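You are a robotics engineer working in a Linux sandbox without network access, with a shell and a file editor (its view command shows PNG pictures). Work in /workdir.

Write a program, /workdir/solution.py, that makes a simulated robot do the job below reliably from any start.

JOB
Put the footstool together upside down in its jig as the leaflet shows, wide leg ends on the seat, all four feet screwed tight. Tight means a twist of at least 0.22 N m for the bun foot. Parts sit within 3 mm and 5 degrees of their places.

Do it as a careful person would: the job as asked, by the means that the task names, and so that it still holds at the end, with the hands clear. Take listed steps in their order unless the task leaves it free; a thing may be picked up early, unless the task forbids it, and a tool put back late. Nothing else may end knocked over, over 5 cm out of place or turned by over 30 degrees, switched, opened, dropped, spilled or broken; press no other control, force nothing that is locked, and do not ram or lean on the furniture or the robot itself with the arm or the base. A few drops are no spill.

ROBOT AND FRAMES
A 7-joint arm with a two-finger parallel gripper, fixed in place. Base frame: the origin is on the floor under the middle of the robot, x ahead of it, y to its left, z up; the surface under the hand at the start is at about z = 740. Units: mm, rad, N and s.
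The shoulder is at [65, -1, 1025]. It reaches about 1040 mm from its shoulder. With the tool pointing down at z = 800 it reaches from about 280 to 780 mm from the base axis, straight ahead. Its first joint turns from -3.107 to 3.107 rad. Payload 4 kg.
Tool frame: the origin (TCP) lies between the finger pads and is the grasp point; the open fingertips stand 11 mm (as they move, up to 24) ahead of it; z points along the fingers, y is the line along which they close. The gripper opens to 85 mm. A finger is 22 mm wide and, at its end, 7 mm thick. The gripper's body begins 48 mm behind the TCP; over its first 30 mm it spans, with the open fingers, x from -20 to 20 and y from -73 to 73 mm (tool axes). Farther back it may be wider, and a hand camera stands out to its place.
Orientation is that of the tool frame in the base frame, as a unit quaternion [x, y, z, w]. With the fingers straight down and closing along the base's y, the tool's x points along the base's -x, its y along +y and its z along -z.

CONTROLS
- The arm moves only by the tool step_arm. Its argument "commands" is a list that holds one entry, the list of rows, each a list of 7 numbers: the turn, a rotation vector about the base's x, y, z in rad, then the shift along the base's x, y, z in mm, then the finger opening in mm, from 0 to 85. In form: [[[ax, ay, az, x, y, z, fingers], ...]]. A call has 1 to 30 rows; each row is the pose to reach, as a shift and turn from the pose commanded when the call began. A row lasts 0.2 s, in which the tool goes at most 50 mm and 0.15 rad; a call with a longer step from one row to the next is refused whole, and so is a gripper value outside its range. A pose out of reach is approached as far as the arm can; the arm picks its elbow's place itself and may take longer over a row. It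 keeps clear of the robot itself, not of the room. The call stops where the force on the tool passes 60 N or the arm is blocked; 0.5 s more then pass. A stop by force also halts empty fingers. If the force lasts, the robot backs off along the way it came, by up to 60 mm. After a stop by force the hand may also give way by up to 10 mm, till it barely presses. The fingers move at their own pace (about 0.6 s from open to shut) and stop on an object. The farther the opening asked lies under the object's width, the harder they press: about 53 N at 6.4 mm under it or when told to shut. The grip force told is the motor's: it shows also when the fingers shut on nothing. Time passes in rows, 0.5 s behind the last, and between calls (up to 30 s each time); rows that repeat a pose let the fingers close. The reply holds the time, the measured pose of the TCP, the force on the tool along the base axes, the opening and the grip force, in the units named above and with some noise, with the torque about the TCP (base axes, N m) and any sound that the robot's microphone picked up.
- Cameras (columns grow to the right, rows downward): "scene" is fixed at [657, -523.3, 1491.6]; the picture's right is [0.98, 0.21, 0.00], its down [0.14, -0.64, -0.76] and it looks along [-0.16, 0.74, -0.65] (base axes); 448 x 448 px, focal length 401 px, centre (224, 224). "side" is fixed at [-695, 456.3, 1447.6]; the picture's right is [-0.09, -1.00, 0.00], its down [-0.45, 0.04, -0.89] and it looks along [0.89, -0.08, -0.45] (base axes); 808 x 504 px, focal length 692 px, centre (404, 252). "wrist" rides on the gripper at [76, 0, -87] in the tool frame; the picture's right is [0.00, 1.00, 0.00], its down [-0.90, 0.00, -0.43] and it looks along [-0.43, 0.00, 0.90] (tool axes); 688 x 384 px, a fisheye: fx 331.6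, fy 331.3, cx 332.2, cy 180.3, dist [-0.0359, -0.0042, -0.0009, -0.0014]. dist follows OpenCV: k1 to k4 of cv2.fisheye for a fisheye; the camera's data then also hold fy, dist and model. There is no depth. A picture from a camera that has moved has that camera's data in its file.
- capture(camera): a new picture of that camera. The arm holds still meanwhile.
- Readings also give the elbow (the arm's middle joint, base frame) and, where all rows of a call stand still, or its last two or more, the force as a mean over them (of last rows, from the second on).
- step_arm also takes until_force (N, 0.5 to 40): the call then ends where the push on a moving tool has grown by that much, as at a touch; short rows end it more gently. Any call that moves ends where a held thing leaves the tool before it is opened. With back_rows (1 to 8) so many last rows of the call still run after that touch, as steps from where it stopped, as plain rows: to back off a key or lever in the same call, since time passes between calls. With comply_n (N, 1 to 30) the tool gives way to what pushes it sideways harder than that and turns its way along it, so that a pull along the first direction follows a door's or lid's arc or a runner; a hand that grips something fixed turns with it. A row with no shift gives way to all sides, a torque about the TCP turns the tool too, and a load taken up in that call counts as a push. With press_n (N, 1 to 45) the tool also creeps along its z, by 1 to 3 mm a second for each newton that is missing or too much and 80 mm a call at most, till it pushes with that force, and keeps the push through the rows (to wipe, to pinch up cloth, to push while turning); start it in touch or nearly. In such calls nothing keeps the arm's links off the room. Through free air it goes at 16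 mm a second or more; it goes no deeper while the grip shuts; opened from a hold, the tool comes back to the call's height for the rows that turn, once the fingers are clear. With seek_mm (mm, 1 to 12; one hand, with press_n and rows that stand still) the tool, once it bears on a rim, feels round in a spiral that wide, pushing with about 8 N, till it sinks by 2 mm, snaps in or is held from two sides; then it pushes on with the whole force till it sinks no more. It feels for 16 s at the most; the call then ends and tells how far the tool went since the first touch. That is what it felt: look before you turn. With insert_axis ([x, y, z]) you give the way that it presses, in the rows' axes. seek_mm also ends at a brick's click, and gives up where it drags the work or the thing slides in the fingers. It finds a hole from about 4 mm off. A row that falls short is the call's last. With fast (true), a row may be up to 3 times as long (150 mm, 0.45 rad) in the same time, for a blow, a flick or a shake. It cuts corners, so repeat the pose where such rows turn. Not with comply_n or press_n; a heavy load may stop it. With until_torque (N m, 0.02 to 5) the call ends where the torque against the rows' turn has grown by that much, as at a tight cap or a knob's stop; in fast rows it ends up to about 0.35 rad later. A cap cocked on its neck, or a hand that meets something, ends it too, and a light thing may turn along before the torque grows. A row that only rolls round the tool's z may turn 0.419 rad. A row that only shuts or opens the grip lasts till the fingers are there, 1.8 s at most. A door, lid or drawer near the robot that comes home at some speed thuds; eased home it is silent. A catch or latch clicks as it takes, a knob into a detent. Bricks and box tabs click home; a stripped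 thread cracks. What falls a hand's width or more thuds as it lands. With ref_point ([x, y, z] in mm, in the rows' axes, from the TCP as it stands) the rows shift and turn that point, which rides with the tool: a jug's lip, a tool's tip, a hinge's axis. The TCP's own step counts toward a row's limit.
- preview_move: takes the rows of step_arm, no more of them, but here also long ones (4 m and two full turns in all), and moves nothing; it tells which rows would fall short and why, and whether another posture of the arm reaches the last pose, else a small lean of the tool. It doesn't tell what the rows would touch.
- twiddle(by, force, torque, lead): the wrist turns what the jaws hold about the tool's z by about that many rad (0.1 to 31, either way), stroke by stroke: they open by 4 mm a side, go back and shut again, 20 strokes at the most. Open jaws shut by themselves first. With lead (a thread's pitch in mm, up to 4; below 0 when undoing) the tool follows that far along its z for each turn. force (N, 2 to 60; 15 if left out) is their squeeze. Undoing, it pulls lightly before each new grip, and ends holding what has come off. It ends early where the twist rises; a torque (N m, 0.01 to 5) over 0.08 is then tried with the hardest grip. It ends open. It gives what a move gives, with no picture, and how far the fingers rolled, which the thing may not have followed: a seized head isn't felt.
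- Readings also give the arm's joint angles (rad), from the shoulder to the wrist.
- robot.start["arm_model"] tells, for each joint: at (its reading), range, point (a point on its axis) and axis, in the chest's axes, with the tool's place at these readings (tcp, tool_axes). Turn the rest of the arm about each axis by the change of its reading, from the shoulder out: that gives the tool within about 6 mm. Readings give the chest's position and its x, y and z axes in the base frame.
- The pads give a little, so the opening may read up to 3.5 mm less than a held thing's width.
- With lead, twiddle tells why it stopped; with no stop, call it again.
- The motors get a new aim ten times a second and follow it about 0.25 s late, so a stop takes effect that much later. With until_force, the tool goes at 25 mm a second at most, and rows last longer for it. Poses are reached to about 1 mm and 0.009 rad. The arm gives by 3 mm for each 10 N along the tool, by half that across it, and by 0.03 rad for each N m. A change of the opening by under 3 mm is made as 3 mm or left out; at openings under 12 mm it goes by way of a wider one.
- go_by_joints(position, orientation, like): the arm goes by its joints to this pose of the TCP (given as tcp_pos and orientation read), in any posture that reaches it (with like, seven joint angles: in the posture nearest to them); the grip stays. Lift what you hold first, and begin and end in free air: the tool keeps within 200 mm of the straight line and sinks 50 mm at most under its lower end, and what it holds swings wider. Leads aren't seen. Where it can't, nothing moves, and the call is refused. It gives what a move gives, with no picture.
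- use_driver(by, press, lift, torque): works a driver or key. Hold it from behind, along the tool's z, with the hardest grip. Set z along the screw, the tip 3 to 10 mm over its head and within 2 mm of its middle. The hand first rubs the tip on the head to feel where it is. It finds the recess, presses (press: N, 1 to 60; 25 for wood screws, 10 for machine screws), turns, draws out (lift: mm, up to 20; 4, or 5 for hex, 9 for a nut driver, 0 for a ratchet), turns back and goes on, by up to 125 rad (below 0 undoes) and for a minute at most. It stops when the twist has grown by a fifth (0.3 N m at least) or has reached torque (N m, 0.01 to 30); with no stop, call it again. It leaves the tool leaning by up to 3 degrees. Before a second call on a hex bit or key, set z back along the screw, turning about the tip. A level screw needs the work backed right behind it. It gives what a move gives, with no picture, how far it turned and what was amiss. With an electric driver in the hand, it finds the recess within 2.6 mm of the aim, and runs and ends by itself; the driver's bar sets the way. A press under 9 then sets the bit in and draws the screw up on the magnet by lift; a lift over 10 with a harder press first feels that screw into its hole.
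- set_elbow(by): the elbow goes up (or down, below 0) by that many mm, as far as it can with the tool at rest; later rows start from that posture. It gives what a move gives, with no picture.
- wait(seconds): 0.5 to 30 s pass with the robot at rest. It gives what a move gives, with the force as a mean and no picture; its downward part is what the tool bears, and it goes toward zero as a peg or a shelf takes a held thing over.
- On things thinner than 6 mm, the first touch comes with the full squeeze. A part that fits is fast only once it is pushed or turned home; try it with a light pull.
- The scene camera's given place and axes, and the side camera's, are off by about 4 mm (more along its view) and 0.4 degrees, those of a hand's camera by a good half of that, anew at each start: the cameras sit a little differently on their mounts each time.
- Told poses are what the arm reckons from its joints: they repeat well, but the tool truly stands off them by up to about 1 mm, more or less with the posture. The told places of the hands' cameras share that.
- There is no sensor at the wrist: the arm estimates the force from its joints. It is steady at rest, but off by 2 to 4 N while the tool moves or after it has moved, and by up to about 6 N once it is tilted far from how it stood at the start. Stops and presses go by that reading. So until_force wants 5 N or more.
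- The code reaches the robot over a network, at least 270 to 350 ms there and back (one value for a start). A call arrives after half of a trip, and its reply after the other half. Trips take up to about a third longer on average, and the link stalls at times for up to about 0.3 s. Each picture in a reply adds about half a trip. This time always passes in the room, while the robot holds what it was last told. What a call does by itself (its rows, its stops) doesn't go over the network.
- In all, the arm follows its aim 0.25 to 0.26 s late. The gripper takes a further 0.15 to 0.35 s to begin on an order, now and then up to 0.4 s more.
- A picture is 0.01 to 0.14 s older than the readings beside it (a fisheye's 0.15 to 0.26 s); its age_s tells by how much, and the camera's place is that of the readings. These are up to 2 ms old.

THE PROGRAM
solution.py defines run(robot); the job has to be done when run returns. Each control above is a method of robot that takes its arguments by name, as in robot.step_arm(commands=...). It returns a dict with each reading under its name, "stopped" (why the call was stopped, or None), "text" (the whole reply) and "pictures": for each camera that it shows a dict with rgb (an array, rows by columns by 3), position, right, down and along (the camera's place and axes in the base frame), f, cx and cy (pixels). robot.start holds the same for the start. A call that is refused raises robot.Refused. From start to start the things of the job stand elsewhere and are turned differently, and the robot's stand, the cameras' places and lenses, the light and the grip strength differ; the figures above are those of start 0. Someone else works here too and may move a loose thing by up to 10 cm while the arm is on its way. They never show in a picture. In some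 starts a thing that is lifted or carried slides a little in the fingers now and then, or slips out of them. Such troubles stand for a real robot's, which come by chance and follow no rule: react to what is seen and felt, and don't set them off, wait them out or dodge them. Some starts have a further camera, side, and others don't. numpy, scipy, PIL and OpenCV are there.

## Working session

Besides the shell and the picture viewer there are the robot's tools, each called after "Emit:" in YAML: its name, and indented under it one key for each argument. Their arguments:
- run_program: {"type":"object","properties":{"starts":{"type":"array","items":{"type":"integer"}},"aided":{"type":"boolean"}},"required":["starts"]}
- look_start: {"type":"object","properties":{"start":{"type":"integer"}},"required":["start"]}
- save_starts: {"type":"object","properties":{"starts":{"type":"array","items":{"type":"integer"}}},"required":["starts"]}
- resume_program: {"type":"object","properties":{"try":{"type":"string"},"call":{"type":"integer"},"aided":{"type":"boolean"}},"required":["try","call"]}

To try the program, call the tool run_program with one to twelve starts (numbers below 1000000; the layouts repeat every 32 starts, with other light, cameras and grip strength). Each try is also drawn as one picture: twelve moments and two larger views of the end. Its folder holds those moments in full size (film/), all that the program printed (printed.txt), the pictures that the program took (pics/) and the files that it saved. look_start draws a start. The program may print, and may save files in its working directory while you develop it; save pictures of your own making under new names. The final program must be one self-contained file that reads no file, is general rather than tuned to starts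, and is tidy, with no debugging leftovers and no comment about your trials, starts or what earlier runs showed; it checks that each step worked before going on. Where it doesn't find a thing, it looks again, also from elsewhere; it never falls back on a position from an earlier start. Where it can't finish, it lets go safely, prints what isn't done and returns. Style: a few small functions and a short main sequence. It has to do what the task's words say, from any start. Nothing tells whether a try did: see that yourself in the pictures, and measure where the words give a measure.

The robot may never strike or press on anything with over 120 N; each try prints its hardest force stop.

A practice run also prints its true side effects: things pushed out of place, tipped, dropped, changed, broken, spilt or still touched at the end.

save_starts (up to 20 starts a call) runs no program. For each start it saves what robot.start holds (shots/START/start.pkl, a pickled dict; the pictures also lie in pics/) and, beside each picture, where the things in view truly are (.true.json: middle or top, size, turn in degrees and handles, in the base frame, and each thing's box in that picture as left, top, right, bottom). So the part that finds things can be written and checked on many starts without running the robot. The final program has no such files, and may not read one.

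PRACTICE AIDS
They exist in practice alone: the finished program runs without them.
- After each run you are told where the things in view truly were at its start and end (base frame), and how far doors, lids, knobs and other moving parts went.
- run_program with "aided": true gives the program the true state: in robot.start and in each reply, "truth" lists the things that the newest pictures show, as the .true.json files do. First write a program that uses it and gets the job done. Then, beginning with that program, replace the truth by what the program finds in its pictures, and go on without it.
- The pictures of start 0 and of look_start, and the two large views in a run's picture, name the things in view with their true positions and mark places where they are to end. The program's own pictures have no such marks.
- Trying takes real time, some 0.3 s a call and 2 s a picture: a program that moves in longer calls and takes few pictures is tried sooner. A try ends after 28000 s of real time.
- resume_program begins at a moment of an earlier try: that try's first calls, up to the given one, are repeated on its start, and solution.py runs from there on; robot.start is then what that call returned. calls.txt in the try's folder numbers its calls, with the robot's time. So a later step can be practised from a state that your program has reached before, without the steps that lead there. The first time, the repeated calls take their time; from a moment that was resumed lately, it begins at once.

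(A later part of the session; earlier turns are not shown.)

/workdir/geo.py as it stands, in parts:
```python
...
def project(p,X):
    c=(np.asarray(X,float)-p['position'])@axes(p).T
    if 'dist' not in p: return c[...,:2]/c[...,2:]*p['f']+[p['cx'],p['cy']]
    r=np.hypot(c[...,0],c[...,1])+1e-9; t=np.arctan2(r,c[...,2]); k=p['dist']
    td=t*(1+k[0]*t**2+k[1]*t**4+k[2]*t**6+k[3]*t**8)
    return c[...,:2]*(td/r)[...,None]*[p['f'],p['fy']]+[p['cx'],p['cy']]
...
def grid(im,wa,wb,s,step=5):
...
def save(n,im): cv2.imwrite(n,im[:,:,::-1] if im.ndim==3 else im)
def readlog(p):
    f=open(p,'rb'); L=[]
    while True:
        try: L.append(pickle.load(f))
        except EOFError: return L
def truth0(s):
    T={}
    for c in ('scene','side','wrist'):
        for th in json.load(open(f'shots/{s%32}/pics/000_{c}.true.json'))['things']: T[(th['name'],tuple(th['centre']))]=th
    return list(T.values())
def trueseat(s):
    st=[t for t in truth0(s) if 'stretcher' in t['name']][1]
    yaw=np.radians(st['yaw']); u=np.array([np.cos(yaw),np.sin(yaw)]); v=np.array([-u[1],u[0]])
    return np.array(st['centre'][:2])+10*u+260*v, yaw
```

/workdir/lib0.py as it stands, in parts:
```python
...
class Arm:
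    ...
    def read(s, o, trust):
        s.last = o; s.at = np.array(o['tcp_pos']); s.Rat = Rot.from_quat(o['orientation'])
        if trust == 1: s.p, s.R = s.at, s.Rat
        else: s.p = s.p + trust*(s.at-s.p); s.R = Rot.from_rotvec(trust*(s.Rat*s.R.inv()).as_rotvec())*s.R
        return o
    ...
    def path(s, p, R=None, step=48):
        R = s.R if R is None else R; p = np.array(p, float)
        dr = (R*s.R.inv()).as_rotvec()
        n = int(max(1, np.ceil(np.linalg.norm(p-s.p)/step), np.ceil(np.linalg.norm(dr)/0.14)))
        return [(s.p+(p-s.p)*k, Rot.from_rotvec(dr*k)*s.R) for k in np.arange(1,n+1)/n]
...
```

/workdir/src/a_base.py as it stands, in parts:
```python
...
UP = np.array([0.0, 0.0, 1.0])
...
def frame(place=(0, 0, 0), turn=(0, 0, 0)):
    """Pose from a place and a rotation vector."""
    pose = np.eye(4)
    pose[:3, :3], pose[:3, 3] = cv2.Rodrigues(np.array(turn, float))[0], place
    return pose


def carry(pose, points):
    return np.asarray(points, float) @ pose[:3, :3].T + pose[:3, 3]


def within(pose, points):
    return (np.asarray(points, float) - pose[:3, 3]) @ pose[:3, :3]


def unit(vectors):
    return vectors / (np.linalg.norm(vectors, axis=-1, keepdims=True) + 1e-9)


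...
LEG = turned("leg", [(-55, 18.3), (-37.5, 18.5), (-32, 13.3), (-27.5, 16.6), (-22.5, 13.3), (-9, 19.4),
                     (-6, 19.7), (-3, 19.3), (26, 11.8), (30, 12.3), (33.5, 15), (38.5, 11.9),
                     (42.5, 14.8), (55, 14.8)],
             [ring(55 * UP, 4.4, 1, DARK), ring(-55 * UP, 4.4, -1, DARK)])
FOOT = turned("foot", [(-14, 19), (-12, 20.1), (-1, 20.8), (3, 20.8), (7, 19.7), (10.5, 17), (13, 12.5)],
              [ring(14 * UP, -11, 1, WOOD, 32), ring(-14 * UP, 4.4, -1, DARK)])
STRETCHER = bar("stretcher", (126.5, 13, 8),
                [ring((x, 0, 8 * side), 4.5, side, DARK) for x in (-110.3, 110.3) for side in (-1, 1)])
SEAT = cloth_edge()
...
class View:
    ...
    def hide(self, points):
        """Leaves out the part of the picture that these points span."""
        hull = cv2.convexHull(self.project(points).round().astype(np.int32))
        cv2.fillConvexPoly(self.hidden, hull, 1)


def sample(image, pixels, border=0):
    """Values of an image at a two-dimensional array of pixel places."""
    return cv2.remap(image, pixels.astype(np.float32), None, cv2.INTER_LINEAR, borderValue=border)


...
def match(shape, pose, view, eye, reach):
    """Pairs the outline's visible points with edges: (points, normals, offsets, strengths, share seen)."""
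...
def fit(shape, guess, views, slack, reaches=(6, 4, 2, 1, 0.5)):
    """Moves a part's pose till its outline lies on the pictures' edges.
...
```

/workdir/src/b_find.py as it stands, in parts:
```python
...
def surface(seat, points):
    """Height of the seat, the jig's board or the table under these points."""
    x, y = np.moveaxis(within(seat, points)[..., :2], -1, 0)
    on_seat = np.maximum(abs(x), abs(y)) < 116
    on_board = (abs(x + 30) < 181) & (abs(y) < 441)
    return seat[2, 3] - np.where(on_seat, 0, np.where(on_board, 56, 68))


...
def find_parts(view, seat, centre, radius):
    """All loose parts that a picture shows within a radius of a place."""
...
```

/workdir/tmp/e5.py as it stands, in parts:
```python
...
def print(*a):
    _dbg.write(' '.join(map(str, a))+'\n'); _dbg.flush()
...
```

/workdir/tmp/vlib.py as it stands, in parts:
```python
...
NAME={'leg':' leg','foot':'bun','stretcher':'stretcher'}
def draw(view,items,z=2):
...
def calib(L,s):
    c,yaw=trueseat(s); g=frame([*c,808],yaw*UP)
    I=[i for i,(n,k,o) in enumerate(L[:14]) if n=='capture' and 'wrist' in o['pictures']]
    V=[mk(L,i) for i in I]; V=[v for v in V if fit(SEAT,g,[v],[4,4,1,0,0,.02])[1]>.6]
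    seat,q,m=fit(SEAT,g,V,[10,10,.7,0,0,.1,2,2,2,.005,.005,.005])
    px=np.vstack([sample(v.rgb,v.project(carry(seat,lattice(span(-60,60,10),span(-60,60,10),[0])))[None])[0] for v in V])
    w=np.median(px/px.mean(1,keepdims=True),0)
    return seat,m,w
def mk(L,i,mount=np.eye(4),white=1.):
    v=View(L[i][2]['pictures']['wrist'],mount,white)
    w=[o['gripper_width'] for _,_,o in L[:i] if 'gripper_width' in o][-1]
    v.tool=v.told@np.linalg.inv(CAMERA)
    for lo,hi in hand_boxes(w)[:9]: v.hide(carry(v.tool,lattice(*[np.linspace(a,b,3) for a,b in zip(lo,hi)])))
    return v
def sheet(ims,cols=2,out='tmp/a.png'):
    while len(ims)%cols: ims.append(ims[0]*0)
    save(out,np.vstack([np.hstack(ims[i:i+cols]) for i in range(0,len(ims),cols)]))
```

```bash
cd /workdir && sed -i 's/(126.5, 13, 8)/(125.5, 12.7, 8)/; s/(-110.3, 110.3)/(-109.5, 109.5)/' src/a_base.py && cat > tmp/l3.py <<'E'
import sys; sys.path.insert(0,'.')
from geo import *
for s in range(32):
    c,yaw=trueseat(s); u=np.array([np.cos(yaw),np.sin(yaw)]); v=np.array([-u[1],u[0]])
    r=lambda p: np.hypot(p[0]-60,p[1])
    T=truth0(s)
    def f(n):
        out=[]
        for t in T:
            if n in t['name']:
                d=np.array(t['centre'][:2])-c
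                out.append(f"({d@u:.0f},{d@v:.0f} r{r(t['centre']):.0f}"+(f" z{t['centre'][2]:.0f}" if t['centre'][2] not in (807,766) else '')+(f" t{t['tilt']}" if t['tilt'] else '')+')')
        return ''.join(out)
    print(s,c.round().astype(int),round(np.degrees(yaw)),'L',f(' leg'),'F',f('bun'))
E
python tmp/l3.py
```

```text
0 [523 340] 45 L (-24,358 r607)(42,246 r630)(-136,388 r526)(146,333 r754) F (-153,-408 r647)(-92,-478 r739 z754)(-221,-310 r527 z761 t42)(160,-363 r856 z761 t43)
1 [ 460 -130] 0 L (-139,257 r290)(119,281 r541)(-145,370 r350)(101,353 r548) F (-139,-338 r536)(-51,-319 r569)(-84,-418 r633)(40,-368 r665)
2 [558 375] 45 L (-61,358 r619)(37,289 r684)(-79,294 r577)(139,306 r788) F (-137,-387 r675)(-35,-316 r708)(-184,-250 r549)(57,-418 r843)
3 [488 234] 45 L (-18,265 r468)(104,305 r596)(-138,285 r362)(86,246 r565) F (-89,-328 r600)(-52,-466 r733 z754)(-11,-334 r657)(27,-434 r756)
4 [460 -80] 0 L (-42,293 r417)(112,263 r544)(-115,282 r349)(50,320 r510) F (-145,-339 r490)(-162,-428 r561)(3,-452 r667 z760 t42)(113,-430 r723)
5 [523 339] 45 L (-108,238 r483)(109,256 r697)(-101,301 r513)(138,337 r748) F (-96,-372 r658)(-185,-363 r591)(20,-334 r724)(149,-381 r856)
6 [488 234] 45 L (-59,361 r466)(226,297 r713 z759 t94)(-136,226 r344)(71,347 r579) F (-181,-331 r549)(-31,-415 r705)(-162,-429 r644)(61,-430 r775)
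7 [452 340] 45 L (-128,247 r443)(138,323 r715)(-43,350 r569)(31,256 r591) F (-106,-353 r567)(-34,-319 r601)(-103,-474 r659 z754)(105,-453 r793 z760 t37)
8 [488 233] 45 L (-148,254 r340)(35,239 r512)(-79,376 r456)(126,217 r599) F (-187,-377 r586)(-112,-332 r590)(15,-406 r727)(137,-367 r788)
9 [460 -30] 0 L (-83,380 r472)(87,235 r528)(-122,310 r395)(31,299 r508) F (-167,-332 r431)(-85,-471 r592 z754)(-191,-252 r351)(101,-414 r669)
10 [382 340] 45 L (-136,234 r414)(85,252 r613)(-129,301 r462)(119,322 r676) F (-81,-457 r589 z759 t28)(-45,-337 r534)(3,-437 r635)(131,-361 r693)
11 [488 304] 45 L (-87,398 r531)(144,325 r703)(-48,290 r511)(67,241 r605) F (-168,-329 r544)(-45,-421 r694)(-50,-351 r641)(138,-404 r819)
12 [558 304] 45 L (11,236 r586)(77,353 r679)(-123,297 r472)(146,260 r724) F (-74,-324 r675)(-98,-406 r718)(-207,-336 r595)(60,-452 r860 z761 t42)
13 [452 269] 45 L (-96,229 r398)(240,255 r727 z759 t94)(-172,284 r355)(50,260 r546) F (-196,-370 r531)(-18,-342 r621)(-9,-462 r716 z757 t13)(55,-360 r688)
14 [452 269] 45 L (-152,222 r343)(129,312 r638)(-27,347 r511)(66,304 r576) F (-66,-394 r627)(-156,-407 r584)(-200,-261 r440)(163,-422 r811 z760 t36)
15 [523 340] 45 L (17,307 r625)(147,256 r735)(-117,379 r537)(83,292 r682) F (-185,-304 r547)(-24,-343 r694)(-114,-377 r649)(46,-391 r778)
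16 [452 269] 45 L (-30,293 r484)(60,353 r591)(-40,387 r522)(129,321 r641) F (-209,-264 r436)(-103,-417 r622)(-18,-365 r638)(61,-454 r757 z759 t33)
17 [452 269] 45 L (-1,386 r554)(60,247 r551)(-87,383 r482)(79,331 r599) F (-38,-376 r631)(-209,-326 r487)(-127,-401 r595)(129,-373 r753)
18 [460 -80] 0 L (-179,264 r288)(42,259 r477)(-29,344 r455)(108,254 r537) F (-221,-234 r361 z761 t43)(13,-411 r642)(-24,-328 r555)(165,-376 r726 z759 t33)
19 [488 234] 45 L (-152,305 r358)(146,294 r634)(-47,282 r445)(49,270 r534) F (-42,-323 r627)(-190,-317 r533)(-133,-400 r633)(23,-408 r734)
20 [452 269] 45 L (4,239 r496)(135,299 r639)(-152,302 r382)(49,320 r567) F (-199,-346 r509)(-195,-227 r416)(-50,-337 r595)(35,-399 r699)
21 [452 340] 45 L (-57,412 r594)(110,296 r679)(-139,359 r498)(49,320 r634) F (-158,-364 r539)(-199,-251 r430)(-85,-420 r629)(40,-436 r731)
22 [417 375] 45 L (-149,363 r526)(29,230 r598)(-76,269 r523)(131,216 r687) F (-41,-479 r667 z754)(-101,-359 r542)(-201,-270 r408)(59,-439 r717)
23 [594 269] 45 L (-23,250 r548)(107,224 r676)(-90,364 r510)(40,258 r612) F (-142,-395 r722)(-4,-383 r802)(-197,-266 r586)(141,-413 r929)
24 [417 304] 45 L (-87,408 r531)(75,221 r572)(-177,290 r385)(81,288 r603) F (-115,-434 r589)(-196,-239 r388)(-27,-459 r664 z758 t19)(42,-420 r685)
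25 [417 304] 45 L (-45,405 r559)(99,238 r601)(-161,227 r361)(138,322 r669) F (-200,-232 r380)(-221,-363 r471 z761 t44)(-122,-425 r578)(60,-416 r696)
26 [382 340] 45 L (-35,409 r604)(124,263 r654)(-142,309 r458)(143,352 r712) F (-108,-370 r507)(-202,-234 r346)(-69,-474 r610 z754)(119,-386 r696)
27 [417 304] 45 L (-71,369 r517)(108,246 r612)(-180,222 r342)(138,331 r673) F (-19,-395 r623)(-19,-477 r683 z754)(-197,-287 r423)(112,-457 r761 z759 t30)
28 [488 304] 45 L (16,291 r571)(128,288 r676)(-155,257 r400)(93,350 r665) F (-203,-336 r528)(-146,-411 r622)(20,-334 r684)(53,-418 r762)
29 [558 304] 45 L (-108,345 r504)(87,230 r661)(-38,384 r584)(110,318 r701) F (-14,-322 r719)(-187,-386 r647)(-73,-470 r783 z754)(149,-374 r880)
30 [452 269] 45 L (-126,262 r384)(50,251 r543)(-59,278 r451)(240,265 r730 z759 t94) F (-146,-338 r533)(-81,-428 r643)(6,-469 r730 z754)(107,-457 r791 z759 t28)
31 [488 234] 45 L (-30,398 r510)(26,272 r512)(-146,311 r366)(138,278 r622) F (-50,-471 r738 z754)(-82,-404 r665)(-195,-325 r537)(136,-359 r782)
```

```bash
cd /workdir && ls runs/010_start9 && cut -c1-230 runs/010_start9/dbg.txt | tail -42; cat runs/010_start9/printed.txt | head -20
```

```text
calls.txt
dbg.txt
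film
film.png
log.pkl
pics
printed.txt
solution.py
    ([540.0, -110.0, 953.0], 88.0, 0)
[22] roll 3.4 {'until_torque': 0.5} 242.6 [539.4, -109.4, 966.8] F [-4.2, 0.0, -1.0] T [0.2, 0.09, -0.01] w 41.2  
    39.5 -2.599 [0.524, -6.283] None 51
    ([540.0, -110.0, 952.0], -107.0, 0)
[24] back 250.9 [540.1, -109.5, 966.8] F [-0.7, -0.1, -0.6] T [0.21, -0.1, -0.11] w 42.0  
17.8
[25] roll 6.8 {'until_torque': 0.5} 257.3 [539.9, -109.9, 965.4] F [-1.5, 1.1, -0.1] T [-0.02, 0.14, -0.11] w 42.0  
    17.4 -2.594 [0.524, -6.283] None 72
    ([540.0, -110.0, 951.0], -137.0, 0)
[27] back 265.9 [540.0, -109.9, 965.2] F [-0.7, 0.6, 0.6] T [0.12, 0.08, -0.17] w 42.0  
18.8
[28] roll 6.8 {'until_torque': 0.5} 273.7 [539.5, -109.9, 963.9] F [-0.3, 0.8, 0.4] T [-0.15, 0.39, -0.13] w 42.0  
    18.4 -2.627 [0.524, -6.283] None 98
    ([540.0, -110.0, 950.0], -166.0, 0)
[30] back 282.3 [539.7, -109.9, 963.4] F [-0.6, 0.0, -0.8] T [0.15, -0.01, -0.02] w 41.2  
18.4
[31] roll 6.8 {'until_torque': 0.5} 288.8 [539.7, -109.6, 962.1] F [-1.0, 0.1, 1.0] T [0.08, 0.23, -0.2] w 41.2  
    18.5 -2.587 [0.524, -6.283] None 80
    ([540.0, -110.0, 948.0], 164.0, 0)
[33] back 297.3 [540.5, -109.7, 962.2] F [2.6, 1.1, 0.0] T [-0.02, 0.25, -0.15] w 42.0  
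18.0
[34] roll 6.8 {'until_torque': 0.5} 299.7 [539.6, -109.5, 961.6] F [-0.9, 0.6, 0.5] T [-0.02, 0.13, -0.42] w 41.5 stopped in row 6: the torque grew by the amount as 
    18.5 1.463 [5.585, -2.269] stopped in row 6: the torque grew by the amount asked; the commanded pose is now the measured one 30
    ([540.0, -110.0, 948.0], 72.0, 0)
[36] twiddle 0.3 312.6 [539.6, -109.6, 961.9] F [-0.7, 1.4, -1.0] T [-0.26, 0.07, -0.14] w 62.3 the twist at the wrist rose to the torque asked fo {'mean force': [-0.5, 0.83, -1.07], 'fingers rolled': 0.0, 'strokes': 2}
the twist at the wrist rose to the torque asked for
    ([540.0, -110.0, 948.0], 66.0, 0)
[38] twiddle 0.45 325.9 [539.5, -109.8, 962.0] F [0.1, 0.5, -1.3] T [0.07, 0.24, 0.03] w 61.2 the twist at the wrist rose to the torque asked fo {'mean force': [0.06, 0.71, -1.27], 'fingers rolled': 0.0, 'strokes': 2}
the twist at the wrist rose to the torque asked for
    ([540.0, -110.0, 948.0], 64.0, 0)
[40] twiddle 0.6 338.9 [539.6, -109.7, 962.2] F [-0.7, 0.3, -0.2] T [0.08, -0.04, -0.26] w 61.2 the twist at the wrist rose to the torque asked fo {'mean force': [-0.64, 0.32, -0.12], 'fingers rolled': 0.017, 'strokes': 2}
the twist at the wrist rose to the torque asked for
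    ([540.0, -110.0, 948.0], 61.0, 0)
[42] twiddle 0.8 347.3 [541.1, -109.8, 962.3] F [0.6, 0.7, 0.1] T [-0.04, 0.25, 0.07] w 62.1  {'mean force': [0.36, 0.62, -0.09], 'fingers rolled': 0.995, 'strokes': 1}
None
    ([540.0, -110.0, 948.0], 58.0, 0)
[44] twiddle 1.1 365.2 [540.4, -110.9, 962.2] F [-0.1, 0.3, -0.9] T [0.13, 0.06, -0.11] w 62.3  {'mean force': [-0.44, 0.1, -0.95], 'fingers rolled': 0.995, 'strokes': 2}
None
    ([539.0, -110.0, 948.0], 57.0, 0)
[46] twiddle 1.6 373.6 [539.2, -113.7, 962.4] F [-1.1, 0.7, -0.2] T [-0.07, -0.19, -0.19] w 61.5  {'mean force': [-1.34, 0.33, -0.24], 'fingers rolled': 0.995, 'strokes': 1}
None
    ([539.0, -110.0, 948.0], 56.0, 0)
```

```bash
cd /workdir && cat > tmp/v7.py <<'E'
exec(open('tmp/vlib.py').read())
from geo import grid
ims=[]
for run,ids in [('006_start0',(15,17)),('006_start13',(15,17)),('007_start9',(3,12))]:
    s=int(run.split('start')[1]); L=readlog(f'runs/{run}/log.pkl'); seat,m,w=calib(L,s)
    row=[]
    for i in ids:
        v=mk(L,i,m,w)
        x,y=np.meshgrid(np.arange(-250,250.01,.7),np.arange(480,59.99,-.7))
        im=sample(v.lens['rgb'],v.project(carry(seat,np.dstack([x,y,x*0-56])))); im=(255*(im/255)**.6).astype('u1')
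        row.append(grid(im,250,210,.7,50))
    ims.append(np.hstack(row))
save('tmp/a.png',np.vstack(ims[:2]))
E
python tmp/v7.py
```

```text
(no output)
```

View /workdir/tmp/a.png

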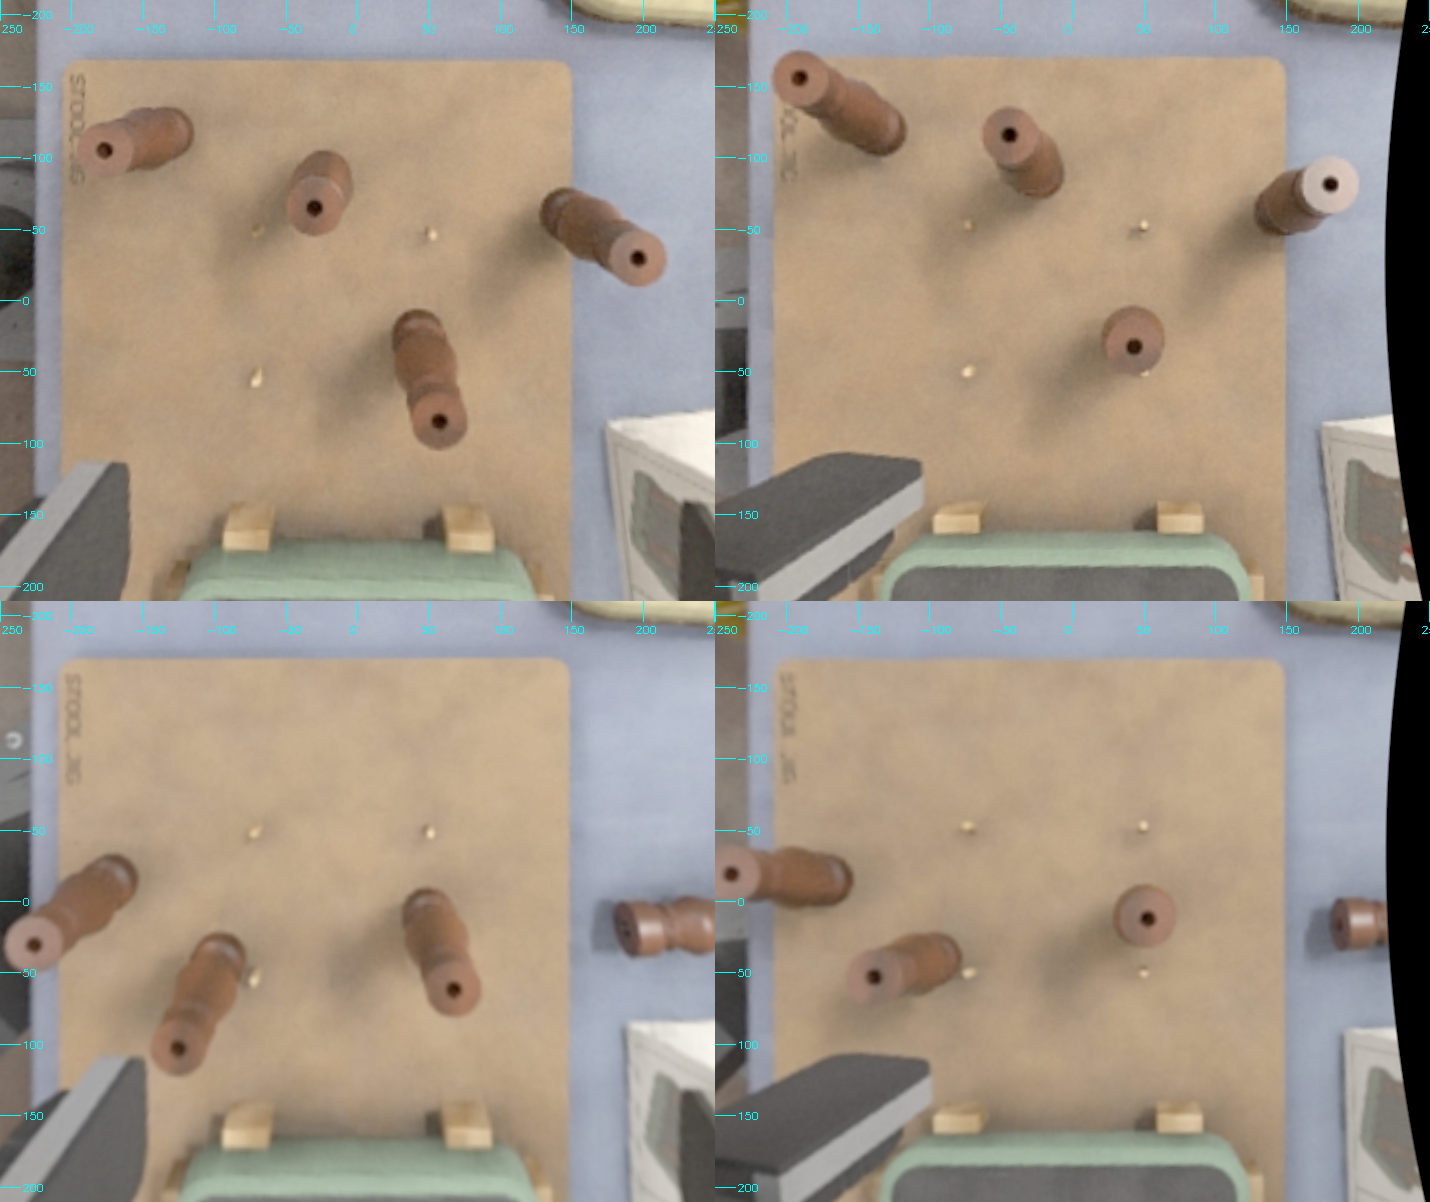

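```bash
cd /workdir && cat > tmp/v8.py <<'E'
exec(open('tmp/vlib.py').read())
ims=[]
for run in ['007_start1','007_start9','007_start10','007_start22','007_start24','007_start26']:
    s=int(run.split('start')[1]); L=readlog(f'runs/{run}/log.pkl'); seat,m,w=calib(L,s)
    for i,(n,k,o) in enumerate(L):
        if n!='capture' or 'wrist' not in o['pictures']: continue
        wd=[o['gripper_width'] for _,_,o in L[:i] if 'gripper_width' in o][-1]
        if not 20<wd<45: continue
        v=mk(L,i,m,w); S=FOOT if wd>35 else LEG if wd>27.5 else STRETCHER
        t=min([t for t in o['truth'] if NAME[S.name] in t['name']],key=lambda t:np.linalg.norm(v.tool[:3,3]-t['centre']))
        if t['centre'][2]<850: continue
        off={'leg':(0,0,49),'foot':(0,0,14),'stretcher':(-45,0,18)}[S.name]
        g=v.tool@frame(off,(np.pi,0,0))
        p,q,_=fit(S,g,[v],(3,1.5,4,.03,.15,.02*(S is STRETCHER)))
        low={'leg':-55,'foot':-14,'stretcher':0}[S.name]
        v2=mk(L,i,m,w)
        for x in o['truth']:
            for S2 in (LEG,FOOT,STRETCHER):
                if NAME[S2.name] in x['name'] and x['centre'][2]>850: v2.hide(carry(frame(x['centre'],np.radians(x['yaw'])*UP),S2.skin[::7,:3]))
        s2,q2,_=fit(SEAT,seat,[v2],(3,3,1,0,0,.02),(4,2,1,.5))
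        print(run[4:],i,S.name,f'q{q:.2f}','inhand',within(g,p[:3,3]),'err',(p[:3,3]-t['centre'])@v.tool[:3,:3],'tilt',np.degrees(p[:3,2]@v.tool[:3,:2]),t['tilt'],'| seat',f'q{q2:.2f}',within(seat,s2[:3,3]),round(np.degrees(s2[:3,1]@seat[:3,0]),2))
        if (run,i) in [('007_start9',20),('007_start9',90),('007_start9',125),('007_start26',52)]: ims.append(draw(v2,[(S,p),(SEAT,s2)],1.3))
sheet(ims)
E
python tmp/v8.py
```

```text
start1 20 leg q0.91 inhand [ 1.22 -0.4  -0.74] err [1.51 0.64 0.94] tilt [ 0.14 -0.11] 1 | seat q0.99 [ 0.19 -0.99  0.13] -0.04
start1 48 leg q0.93 inhand [ 0.77 -0.22 -2.22] err [1.11 0.47 0.55] tilt [-0.27  0.14] 0 | seat q0.95 [-1.07 -0.26 -0.04] -0.06
start1 64 leg q0.86 inhand [ 2.47 -0.19 -2.52] err [1.11 0.17 0.67] tilt [0.53 0.21] 0 | seat q1.00 [0.69 0.51 0.06] -0.06
start9 20 leg q0.77 inhand [ 0.25  1.11 -0.94] err [ 0.34 -0.96  0.71] tilt [0.29 0.18] 0 | seat q0.98 [ 0.83 -0.2  -0.38] -0.04
start9 36 leg q0.85 inhand [ 0.43  0.91 -0.74] err [ 0.18 -0.72  0.42] tilt [-0.16 -0.02] 0 | seat q0.95 [-0.6  -0.42 -0.79] -0.01
start9 52 leg q0.78 inhand [ 0.14  0.36 -0.22] err [ 0.76 -0.38  0.54] tilt [-0.08 -0.63] 1 | seat q1.00 [0.3  0.43 0.7 ] -0.12
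start9 68 leg q0.89 inhand [ 0.18  0.32 -1.19] err [0.87 0.06 1.  ] tilt [ 0.08 -0.75] 1 | seat q0.95 [-0.54 -0.14  0.84] 0.04
start9 90 stretcher q0.81 inhand [-0.84  0.7  -0.83] err [ 0.51 -1.03  1.08] tilt [-0.95 -0.34] 0 | seat q0.99 [ 0.41  0.07 -0.22] -0.05
start9 92 stretcher q0.75 inhand [-0.72  0.76 -0.67] err [ 0.58 -0.77  0.97] tilt [-0.73 -0.19] 0 | seat q0.98 [ 0.87  0.43 -0.35] -0.1
start9 93 stretcher q0.75 inhand [-0.64  0.72 -0.47] err [ 0.04 -1.48  0.78] tilt [-0.53 -0.31] 0 | seat q0.99 [ 0.85  0.24 -0.35] -0.08
start9 107 stretcher q0.85 inhand [-0.33  1.07 -0.66] err [-0.16 -1.21  0.09] tilt [ 0.05 -0.29] 180 | seat q0.96 [-0.04  0.33  0.05] -0.09
start9 109 stretcher q0.63 inhand [-0.42  0.98  0.09] err [ 0.19 -0.4   0.35] tilt [ 0.78 -0.19] 179 | seat q0.99 [0.02 0.42 0.08] -0.09
start9 111 stretcher q0.68 inhand [-0.43  1.04  0.38] err [ 0.36 -0.64 -0.32] tilt [ 0.97 -0.15] 180 | seat q0.99 [ 0.22  0.42 -0.14] -0.07
start9 125 foot q0.59 inhand [-0.87  1.13 -0.73] err [-0.54 -0.91  0.14] tilt [0.19 0.01] 0 | seat q0.98 [ 0.86 -0.08 -0.75] -0.08
start9 127 foot q0.64 inhand [-0.3   0.77 -0.03] err [ 0.51 -0.71 -0.16] tilt [ 0.17 -1.31] 0 | seat q0.97 [ 1.15 -0.13 -0.69] -0.15
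start10 20 leg q0.79 inhand [0.68 0.11 0.66] err [ 0.54  0.01 -1.11] tilt [-0.07  0.38] 0 | seat q0.97 [ 0.4  -0.35 -0.07] 0.08
start10 36 leg q0.83 inhand [-0.46 -0.43 -0.82] err [-0.21  0.06  0.34] tilt [-0.47 -0.14] 0 | seat q0.95 [-0.36 -1.01 -0.08] 0.04
start10 52 leg q0.81 inhand [-0.   -0.49 -0.16] err [-0.11  0.41  0.53] tilt [-0.38 -0.08] 1 | seat q1.00 [0.13 0.18 0.08] 0.02
start22 20 leg q0.80 inhand [ 1.01 -0.33 -0.09] err [0.5  1.12 0.17] tilt [ 0.19 -0.07] 0 | seat q0.97 [ 0.4  -0.07  0.17] 0.04
start22 36 leg q0.29 inhand [ 4.83  0.5  -7.85] err [-31.76   2.1   27.03] tilt [-7.94  3.64] 58 | seat q0.23 [-5.33 -0.57  0.16] -1.91
start22 52 leg q0.73 inhand [ 1.64 -0.04 -1.49] err [0.01 1.35 0.93] tilt [-1.67  0.34] 3 | seat q0.95 [ 2.29  8.7  -1.18] 1.91
start24 20 leg q0.75 inhand [ 0.44 -0.1  -0.91] err [-0.85  0.17  0.66] tilt [-0.2  -0.29] 1 | seat q0.98 [ 0.05 -0.47 -0.09] 0.01
start24 36 leg q0.90 inhand [ 0.14  0.04 -0.74] err [-0.33  0.31  1.35] tilt [-0.27 -0.08] 0 | seat q0.96 [-0.88 -0.73 -0.35] -0.01
start24 52 leg q0.70 inhand [ 0.61  0.02 -0.82] err [-0.27  0.38  0.83] tilt [-0.39 -0.03] 0 | seat q1.00 [0.41 0.93 0.34] -0.0
start24 68 leg q0.88 inhand [ 0.46 -0.2  -1.64] err [ 0.28 -0.19  1.52] tilt [-0.7  -0.33] 1 | seat q0.96 [-0.41  0.7   0.82] 0.06
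start24 84 stretcher q0.91 inhand [-0.49  0.05 -1.48] err [-0.63 -0.72  1.34] tilt [-0.91 -0.1 ] 0 | seat q0.98 [ 0.17  0.36 -0.34] -0.03
start24 86 stretcher q0.70 inhand [-0.41  0.15 -0.01] err [-0.55 -0.18  0.13] tilt [-0.09 -0.08] 0 | seat q0.96 [ 0.29  0.57 -0.46] -0.06
start24 87 stretcher q0.70 inhand [-0.46  0.17 -0.02] err [-0.5  -0.2   0.14] tilt [-0.08 -0.03] 0 | seat q0.96 [ 0.22  0.6  -0.49] -0.07
start24 101 stretcher q0.79 inhand [-0.62  0.24 -0.53] err [-1.03  0.53  0.32] tilt [ 0.11 -0.07] 180 | seat q0.89 [ 0.36  0.26 -0.05] 0.01
start24 103 stretcher q0.67 inhand [-0.53  0.31 -0.98] err [-0.87  0.46  0.65] tilt [0.05 0.08] 0 | seat q1.00 [ 0.54  0.36 -0.21] -0.02
start24 104 stretcher q0.70 inhand [-0.53  0.26 -0.3 ] err [-0.96  0.48 -0.02] tilt [0.39 0.06] 0 | seat q1.00 [ 0.25  0.19 -0.17] -0.03
start24 118 foot q0.63 inhand [1.04 0.01 0.51] err [ 0.2   0.19 -0.58] tilt [-1.7  -0.75] 0 | seat q0.97 [-0.04  0.02 -0.49] 0.0
start24 120 foot q0.67 inhand [-1.09  0.15 -1.61] err [-1.09 -0.12  1.46] tilt [-0.07 -0.57] 0 | seat q0.96 [ 0.18 -0.27 -0.87] -0.02
start26 20 leg q0.80 inhand [ 1.43 -0.1  -2.43] err [1.33 0.33 0.32] tilt [0.34 0.19] 0 | seat q0.97 [ 0.52 -0.18 -0.54] -0.07
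start26 36 leg q0.83 inhand [ 0.89 -0.67 -1.2 ] err [0.47 0.54 1.56] tilt [-0.24 -0.29] 1 | seat q0.95 [-0.61 -1.18 -0.6 ] -0.01
start26 52 leg q0.83 inhand [-3.42 -0.11 -2.54] err [ 1.8   0.41 -0.44] tilt [5.34 0.3 ] 6 | seat q1.00 [ 0.19  0.32 -0.11] -0.09
```

```bash
cd /workdir && cat > tmp/v9.py <<'E'
exec(open('tmp/vlib.py').read())
import pickle
from multiprocessing import Pool
def job(run):
    s=int(run.split('start')[1]); L=readlog(f'runs/{run}/log.pkl'); seat,m,w=calib(L,s); out=[]
    for i,(n,k,o) in enumerate(L):
        if n!='capture' or 'wrist' not in o['pictures']: continue
        wd=[o['gripper_width'] for _,_,o in L[:i] if 'gripper_width' in o][-1]
        if wd<48 or (run[2]=='7' and i>45 and i<95): continue
        v=mk(L,i,m,w); T=[]
        for x in o['truth']:
            for S in (LEG,FOOT,STRETCHER):
                if NAME[S.name] in x['name']:
                    if x['centre'][2]>850: v.hide(carry(frame(x['centre'],np.radians(x['yaw'])*UP),S.skin[::7,:3]))
                    else: T.append((S,x))
        t=time.time(); P=find_parts(v,seat,seat[:3,3],900); t=time.time()-t
        used=set()
        for p in P:
            c=[(np.linalg.norm(x['centre']-p.pose[:3,3]),j) for j,(S,x) in enumerate(T) if S is p.shape]
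            d,j=min(c) if c else (999,-1)
            tilt=np.degrees(np.arccos(np.clip(p.pose[2,2],-1,1)))
            if d<25: used.add(j)
            low=carry(p.pose,p.shape.skin[:,:3]); gap=(low[:,2]-surface(seat,low)).min()
            out.append(('hit' if d<25 else 'false',run,i,p.shape.name,p.quality,d,tilt,T[j][1]['tilt'] if d<25 else -1,np.linalg.norm(v.eye[:3,3]-p.pose[:3,3]),within(seat,p.pose[:3,3]),gap))
        for j,(S,x) in enumerate(T):
            vis=match(S,frame(x['centre'],np.radians(x['yaw'])*UP),v,v.eye,3)[4]
            if j not in used and vis>.7 and unit(v.eye[:3,3]-x['centre'])[2]>.6: out.append(('miss',run,i,S.name,vis,0,0,x['tilt'],np.linalg.norm(v.eye[:3,3]-x['centre']),within(seat,x['centre']),0))
        out.append(('time',t))
    return out
runs=sys.argv[1:] or ['006_start0','006_start13','006_start20','006_start30','007_start1','007_start9','007_start10','007_start22','007_start24','007_start26']
cv2.setNumThreads(1)
R=sum(Pool(2).map(job,runs,1),[]); pickle.dump(R,open('tmp/v9.pkl','wb'))
print('time',np.percentile([r[1] for r in R if r[0]=='time'],[10,50,90,100]))
for nm in ('leg','foot','stretcher'):
    H=[r for r in R if r[0]=='hit' and r[3]==nm]; print(nm,len(H),'q',np.percentile([r[4] for r in H],[5,25,50]),'d',np.percentile([r[5] for r in H],[50,90,99]),'gap',np.percentile([r[10] for r in H],[1,50,99]))
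f=lambda r:print(r[0],r[1][2:],r[2],r[3],f'q{r[4]:.2f} d{r[5]:.0f} t{r[6]:.0f}/{r[7]} D{r[8]:.0f}',r[9].round(),f'gap{r[10]:.0f}')
for r in R:
    if r[0] in('false','miss') or r[0]=='hit' and r[3]!='stretcher' and abs(r[6]-r[7])>10: f(r)
E
OMP_NUM_THREADS=1 OPENBLAS_NUM_THREADS=1 timeout 570 python tmp/v9.py > tmp/v9.txt; wc -l tmp/v9.txt; head -120 tmp/v9.txt
```

```text
202 tmp/v9.txt
time [1.65 3.27 6.12 8.87]
leg 252 q [0.71 0.85 0.92] d [ 3.    5.25 17.93] gap [-12.4   -1.61   1.93]
foot 250 q [0.64 0.75 0.84] d [ 4.03 12.49 21.46] gap [-12.36  -0.76   6.37]
stretcher 152 q [0.76 0.83 0.89] d [ 2.22  4.16 13.49] gap [-17.45  -2.8    1.32]
false 6_start0 5 foot q0.51 d370 t14/-1 D499 [278. -11. -55.] gap-6
hit 6_start0 7 foot q0.83 d5 t72/43 D513 [ 163. -363.  -50.] gap-6
hit 6_start0 7 foot q0.73 d6 t104/42 D459 [-217. -310.  -48.] gap-11
false 6_start0 7 foot q0.67 d288 t46/-1 D679 [ 333. -133.  -45.] gap-1
miss 6_start0 9 foot q1.00 d0 t0/42 D486 [-223. -309.  -48.] gap0
hit 6_start0 11 foot q0.67 d7 t77/0 D623 [ -92. -475.  -48.] gap-3
hit 6_start0 11 foot q0.65 d4 t98/43 D504 [ 156. -359.  -48.] gap-12
hit 6_start0 11 foot q0.64 d3 t177/0 D593 [-152. -405.  -43.] gap-1
hit 6_start0 13 foot q0.80 d10 t56/0 D707 [ -90. -471.  -47.] gap-3
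false 6_start0 13 stretcher q0.52 d158 t7/-1 D569 [ 146. -268.  -55.] gap-9
hit 6_start0 13 foot q0.70 d10 t75/0 D655 [-151. -402.  -35.] gap-2
false 6_start0 13 foot q0.52 d381 t88/-1 D499 [286.  -2. -47.] gap1
false 6_start0 15 stretcher q0.62 d235 t22/-1 D797 [-246. -201.  -56.] gap-2
false 6_start0 15 foot q0.55 d197 t84/-1 D783 [ 245. -184.  -49.] gap-2
hit 6_start0 17 foot q0.80 d15 t52/0 D818 [-150. -396.  -34.] gap-1
hit 6_start0 17 foot q0.71 d9 t26/43 D793 [ 161. -368.  -54.] gap-12
hit 6_start0 17 foot q0.61 d13 t19/0 D873 [ -89. -466.  -49.] gap-1
false 6_start0 19 foot q0.56 d638 t90/-1 D373 [-240.  330.  -46.] gap1
false 6_start0 21 stretcher q0.58 d109 t23/-1 D447 [ -52. -116.   15.] gap-0
false 6_start0 21 foot q0.65 d272 t38/-1 D408 [ 101. -105.   20.] gap-2
hit 6_start0 25 foot q0.74 d8 t78/0 D406 [-151. -405.  -36.] gap-2
false 6_start0 25 foot q0.72 d606 t20/-1 D503 [ 45. 234. -41.] gap-4
false 6_start0 25 foot q0.53 d199 t42/-1 D421 [-229. -109.  -48.] gap-3
miss 6_start0 25 foot q1.00 d0 t0/42 D424 [-223. -309.  -48.] gap0
hit 6_start0 27 foot q0.60 d23 t90/0 D402 [-105. -494.  -45.] gap2
false 6_start0 27 foot q0.53 d162 t43/-1 D422 [-230. -147.  -48.] gap-3
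miss 6_start0 27 foot q1.00 d0 t0/42 D406 [-223. -309.  -48.] gap0
false 6_start0 29 stretcher q0.57 d46 t11/-1 D255 [  35. -260.  -49.] gap-4
hit 6_start0 29 foot q0.74 d5 t86/0 D345 [ -95. -481.  -52.] gap-5
false 6_start0 29 foot q0.54 d208 t92/-1 D291 [ 248. -173.  -46.] gap1
false 6_start13 3 foot q0.74 d633 t44/-1 D567 [200. 255. -47.] gap-2
false 6_start13 5 foot q0.51 d407 t13/-1 D504 [278. -20. -56.] gap-6
false 6_start13 5 foot q0.50 d403 t85/-1 D484 [254. -10. -44.] gap3
false 6_start13 7 foot q0.72 d334 t48/-1 D652 [ 308. -143.  -46.] gap-1
hit 6_start13 11 foot q0.80 d17 t59/0 D576 [-188. -358.  -32.] gap1
hit 6_start13 11 foot q0.71 d16 t40/13 D581 [  -6. -447.  -46.] gap-3
hit 6_start13 11 foot q0.71 d8 t80/0 D498 [ -17. -337.  -35.] gap-1
hit 6_start13 13 foot q0.97 d8 t147/13 D697 [  -9. -457.  -55.] gap-5
hit 6_start13 13 foot q0.76 d9 t76/0 D606 [  54. -353.  -36.] gap-2
hit 6_start13 13 foot q0.58 d9 t177/0 D643 [-193. -362.  -40.] gap2
hit 6_start13 17 leg q0.84 d11 t177/0 D409 [ 49. 260. -11.] gap-10
false 6_start13 17 foot q0.79 d634 t76/-1 D473 [199. 257. -47.] gap-2
hit 6_start13 17 foot q0.71 d21 t51/0 D791 [-190. -352.  -33.] gap-1
hit 6_start13 17 foot q0.71 d17 t62/0 D738 [ -18. -327.  -32.] gap0
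false 6_start13 19 foot q0.80 d193 t32/-1 D536 [ 105. -174.  -36.] gap-2
false 6_start13 21 foot q0.79 d146 t89/-1 D523 [ -76. -209.  -35.] gap1
false 6_start13 21 foot q0.76 d166 t92/-1 D527 [-115. -208.  -36.] gap-1
false 6_start13 25 foot q0.65 d601 t16/-1 D523 [ 52. 254. -41.] gap-4
false 6_start13 25 foot q0.57 d96 t45/-1 D444 [-100. -491.  -47.] gap-2
false 6_start13 29 stretcher q0.68 d28 t4/-1 D316 [ -38. -264.  -46.] gap-2
false 6_start13 29 foot q0.91 d159 t36/-1 D359 [  93. -207.  -41.] gap-8
false 6_start13 29 foot q0.73 d92 t43/-1 D301 [  90. -276.  -36.] gap-3
hit 6_start13 31 foot q0.84 d12 t101/0 D294 [  44. -359.  -37.] gap-2
hit 6_start13 33 foot q0.90 d7 t100/13 D225 [ -13. -458.  -48.] gap-4
false 6_start13 33 foot q0.51 d315 t43/-1 D408 [ 235. -103.  -48.] gap-3
hit 6_start20 7 foot q0.60 d11 t88/0 D490 [-192. -231.  -33.] gap2
hit 6_start20 11 foot q0.59 d4 t171/0 D579 [-196. -341.  -43.] gap-2
false 6_start20 13 stretcher q0.54 d159 t8/-1 D565 [ 149. -257.  -46.] gap0
false 6_start20 13 stretcher q0.51 d128 t5/-1 D722 [-128. -465.  -59.] gap-4
hit 6_start20 13 foot q0.57 d1 t174/0 D636 [-199. -342.  -42.] gap0
false 6_start20 15 foot q0.67 d377 t88/-1 D568 [-245.  149.  -46.] gap1
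false 6_start20 15 leg q0.52 d182 t14/-1 D543 [-245.  147.  -12.] gap-1
hit 6_start20 17 foot q0.68 d6 t79/0 D744 [ -49. -330.  -37.] gap-3
false 6_start20 17 foot q0.66 d419 t37/-1 D587 [260. -41. -49.] gap-4
hit 6_start20 17 foot q0.66 d17 t38/0 D780 [  35. -380.  -36.] gap-3
hit 6_start20 17 foot q0.54 d20 t53/0 D769 [-192. -327.  -31.] gap1
false 6_start20 19 foot q0.80 d526 t79/-1 D327 [-145.  299.  -35.] gap-1
false 6_start20 19 stretcher q0.51 d368 t16/-1 D472 [-245.   26.  -59.] gap-19
false 6_start20 19 foot q0.64 d253 t28/-1 D415 [  54. -115.   30.] gap13
false 6_start20 19 foot q0.57 d759 t45/-1 D480 [-233.  532.  -47.] gap-2
false 6_start20 21 stretcher q0.83 d165 t18/-1 D502 [  18. -109.   19.] gap5
hit 6_start20 29 foot q0.64 d2 t89/0 D265 [-196. -227.  -40.] gap-5
false 6_start20 31 foot q0.85 d86 t98/-1 D198 [-118. -262.  -34.] gap1
false 6_start20 33 leg q0.59 d715 t95/-1 D235 [ -65. -468.  -51.] gap-3
false 6_start20 33 foot q0.62 d303 t87/-1 D383 [ 213. -149.  -48.] gap-1
false 6_start20 33 foot q0.51 d56 t46/-1 D323 [-230. -270.  -46.] gap-2
hit 6_start30 3 foot q0.90 d11 t41/28 D677 [ 106. -447.  -46.] gap-4
false 6_start30 3 foot q0.57 d693 t97/-1 D569 [199. 264. -47.] gap0
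false 6_start30 7 foot q0.52 d406 t47/-1 D678 [ 330. -118.  -44.] gap0
false 6_start30 13 foot q0.79 d29 t156/-1 D683 [   5. -444.  -40.] gap3
false 6_start30 13 stretcher q0.53 d156 t9/-1 D569 [ 146. -259.  -49.] gap-3
hit 6_start30 13 foot q0.72 d6 t79/0 D613 [-146. -335.  -37.] gap-3
false 6_start30 17 foot q0.86 d696 t83/-1 D472 [199. 267. -47.] gap0
hit 6_start30 17 foot q0.71 d16 t31/0 D759 [-140. -325.  -35.] gap-1
hit 6_start30 17 foot q0.68 d10 t167/0 D829 [ -79. -419.  -46.] gap-6
false 6_start30 17 foot q0.53 d317 t45/-1 D671 [ 265. -182.  -45.] gap-0
false 6_start30 19 foot q0.62 d622 t85/-1 D419 [-49. 276. -36.] gap-1
false 6_start30 21 stretcher q0.71 d116 t11/-1 D470 [  51. -116.   12.] gap1
false 6_start30 21 foot q0.57 d254 t40/-1 D434 [-111.  -94.   17.] gap-6
false 6_start30 21 foot q0.54 d491 t97/-1 D345 [-241.  144.  -46.] gap1
false 6_start30 25 foot q0.81 d611 t93/-1 D510 [ 51. 241. -34.] gap1
hit 6_start30 25 leg q0.52 d19 t16/0 D537 [-119.  245.    4.] gap2
false 6_start30 25 foot q0.56 d69 t45/-1 D449 [ -98. -494.  -49.] gap-5
false 6_start30 29 foot q0.74 d170 t48/-1 D302 [  12. -273.  -34.] gap-2
false 6_start30 29 foot q0.63 d196 t47/-1 D293 [  39. -273.  -35.] gap-2
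hit 6_start30 33 foot q0.73 d5 t89/0 D263 [-146. -340.  -38.] gap-2
hit 7_start1 3 foot q0.76 d9 t84/0 D629 [ -83. -412.  -35.] gap-1
false 7_start1 5 foot q0.52 d464 t90/-1 D485 [292.  21. -45.] gap2
hit 7_start1 7 foot q0.75 d7 t87/0 D505 [  41. -364.  -38.] gap-2
hit 7_start1 9 foot q0.70 d3 t174/0 D557 [ -51. -316.  -44.] gap-2
hit 7_start1 9 foot q0.65 d8 t77/0 D588 [  39. -363.  -36.] gap-3
false 7_start1 12 stretcher q0.62 d116 t10/-1 D469 [  49. -116.   12.] gap1
false 7_start1 12 foot q0.56 d252 t101/-1 D418 [-104.  -80.   20.] gap-1
false 7_start1 25 stretcher q0.56 d235 t5/-1 D553 [-245. -284.  -61.] gap-11
false 7_start1 25 foot q0.78 d315 t43/-1 D509 [-229.  -34.  -47.] gap-3
hit 7_start1 25 foot q0.73 d5 t81/0 D490 [-138. -336.  -39.] gap-5
false 7_start1 28 foot q0.60 d278 t21/-1 D457 [ 116. -105.   16.] gap0
false 7_start1 40 foot q0.59 d367 t62/-1 D519 [244. -64. -42.] gap3
miss 7_start9 3 foot q1.00 d0 t0/0 D664 [ -83. -471.  -54.] gap0
hit 7_start9 7 foot q0.63 d9 t80/0 D618 [ -84. -467.  -46.] gap-0
hit 7_start9 9 foot q0.71 d7 t78/0 D584 [-165. -328.  -36.] gap-2
false 7_start9 12 foot q0.90 d278 t21/-1 D439 [  45. -115.   18.] gap1
false 7_start9 12 foot q0.73 d321 t81/-1 D411 [112. -98.  19.] gap-2
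false 7_start9 12 leg q0.53 d343 t93/-1 D429 [  41. -104.   21.] gap2
false 7_start9 28 foot q0.93 d595 t30/-1 D402 [332. 135. -45.] gap1
false 7_start9 28 foot q0.54 d361 t81/-1 D503 [226. -74. -49.] gap-3
```

```bash
cd /workdir && cat > tmp/v10.py <<'E'
exec(open('tmp/vlib.py').read())
runs=['006_start0','006_start13','006_start20','006_start30','007_start9','007_start24']
tiles=[]
for run in runs:
    s=int(run.split('start')[1]); L=readlog(f'runs/{run}/log.pkl'); seat,m,w=calib(L,s); row=[]
    for i,(n,k,o) in enumerate(L):
        if n!='capture' or 'wrist' not in o['pictures']: continue
        v=mk(L,i,m,w)
        for x in o['truth']:
            D=np.linalg.norm(v.eye[:3,3]-x['centre'])
            if 'bun' in x['name'] and D<470 and match(FOOT,frame(x['centre']),v,v.eye,3)[4]>.6:
                d=unit(x['centre']-v.eye[:3,3]); a=unit(np.cross(d,-v.eye[:3,1])); b=np.cross(d,a)
                p,q=np.meshgrid(np.arange(-32,32,.64),np.arange(-32,32,.64))
                px=v.project(x['centre']+p[...,None]*a+q[...,None]*b)
                im=(255*(sample(v.lens['rgb'],px)/255)**.6).astype('u1'); wd=(255*sample(v.tones,px)[...,0]).astype('u1')
                t=np.vstack([im,np.dstack([wd]*3)]); cv2.putText(t,f"{s}:{i} t{x['tilt']} {D:.0f}",(1,10),0,.35,(0,255,255),1)
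                row.append((-(x['tilt']>0)+np.random.rand()*1.3+D/700,t))
    row=[t for _,t in sorted(row,key=lambda r:r[0])][:15]
    tiles.append(np.hstack(row+[row[0]*0]*(15-len(row))))
save('tmp/a.png',np.vstack(tiles))
E
python tmp/v10.py
```

```text
(no output)
```

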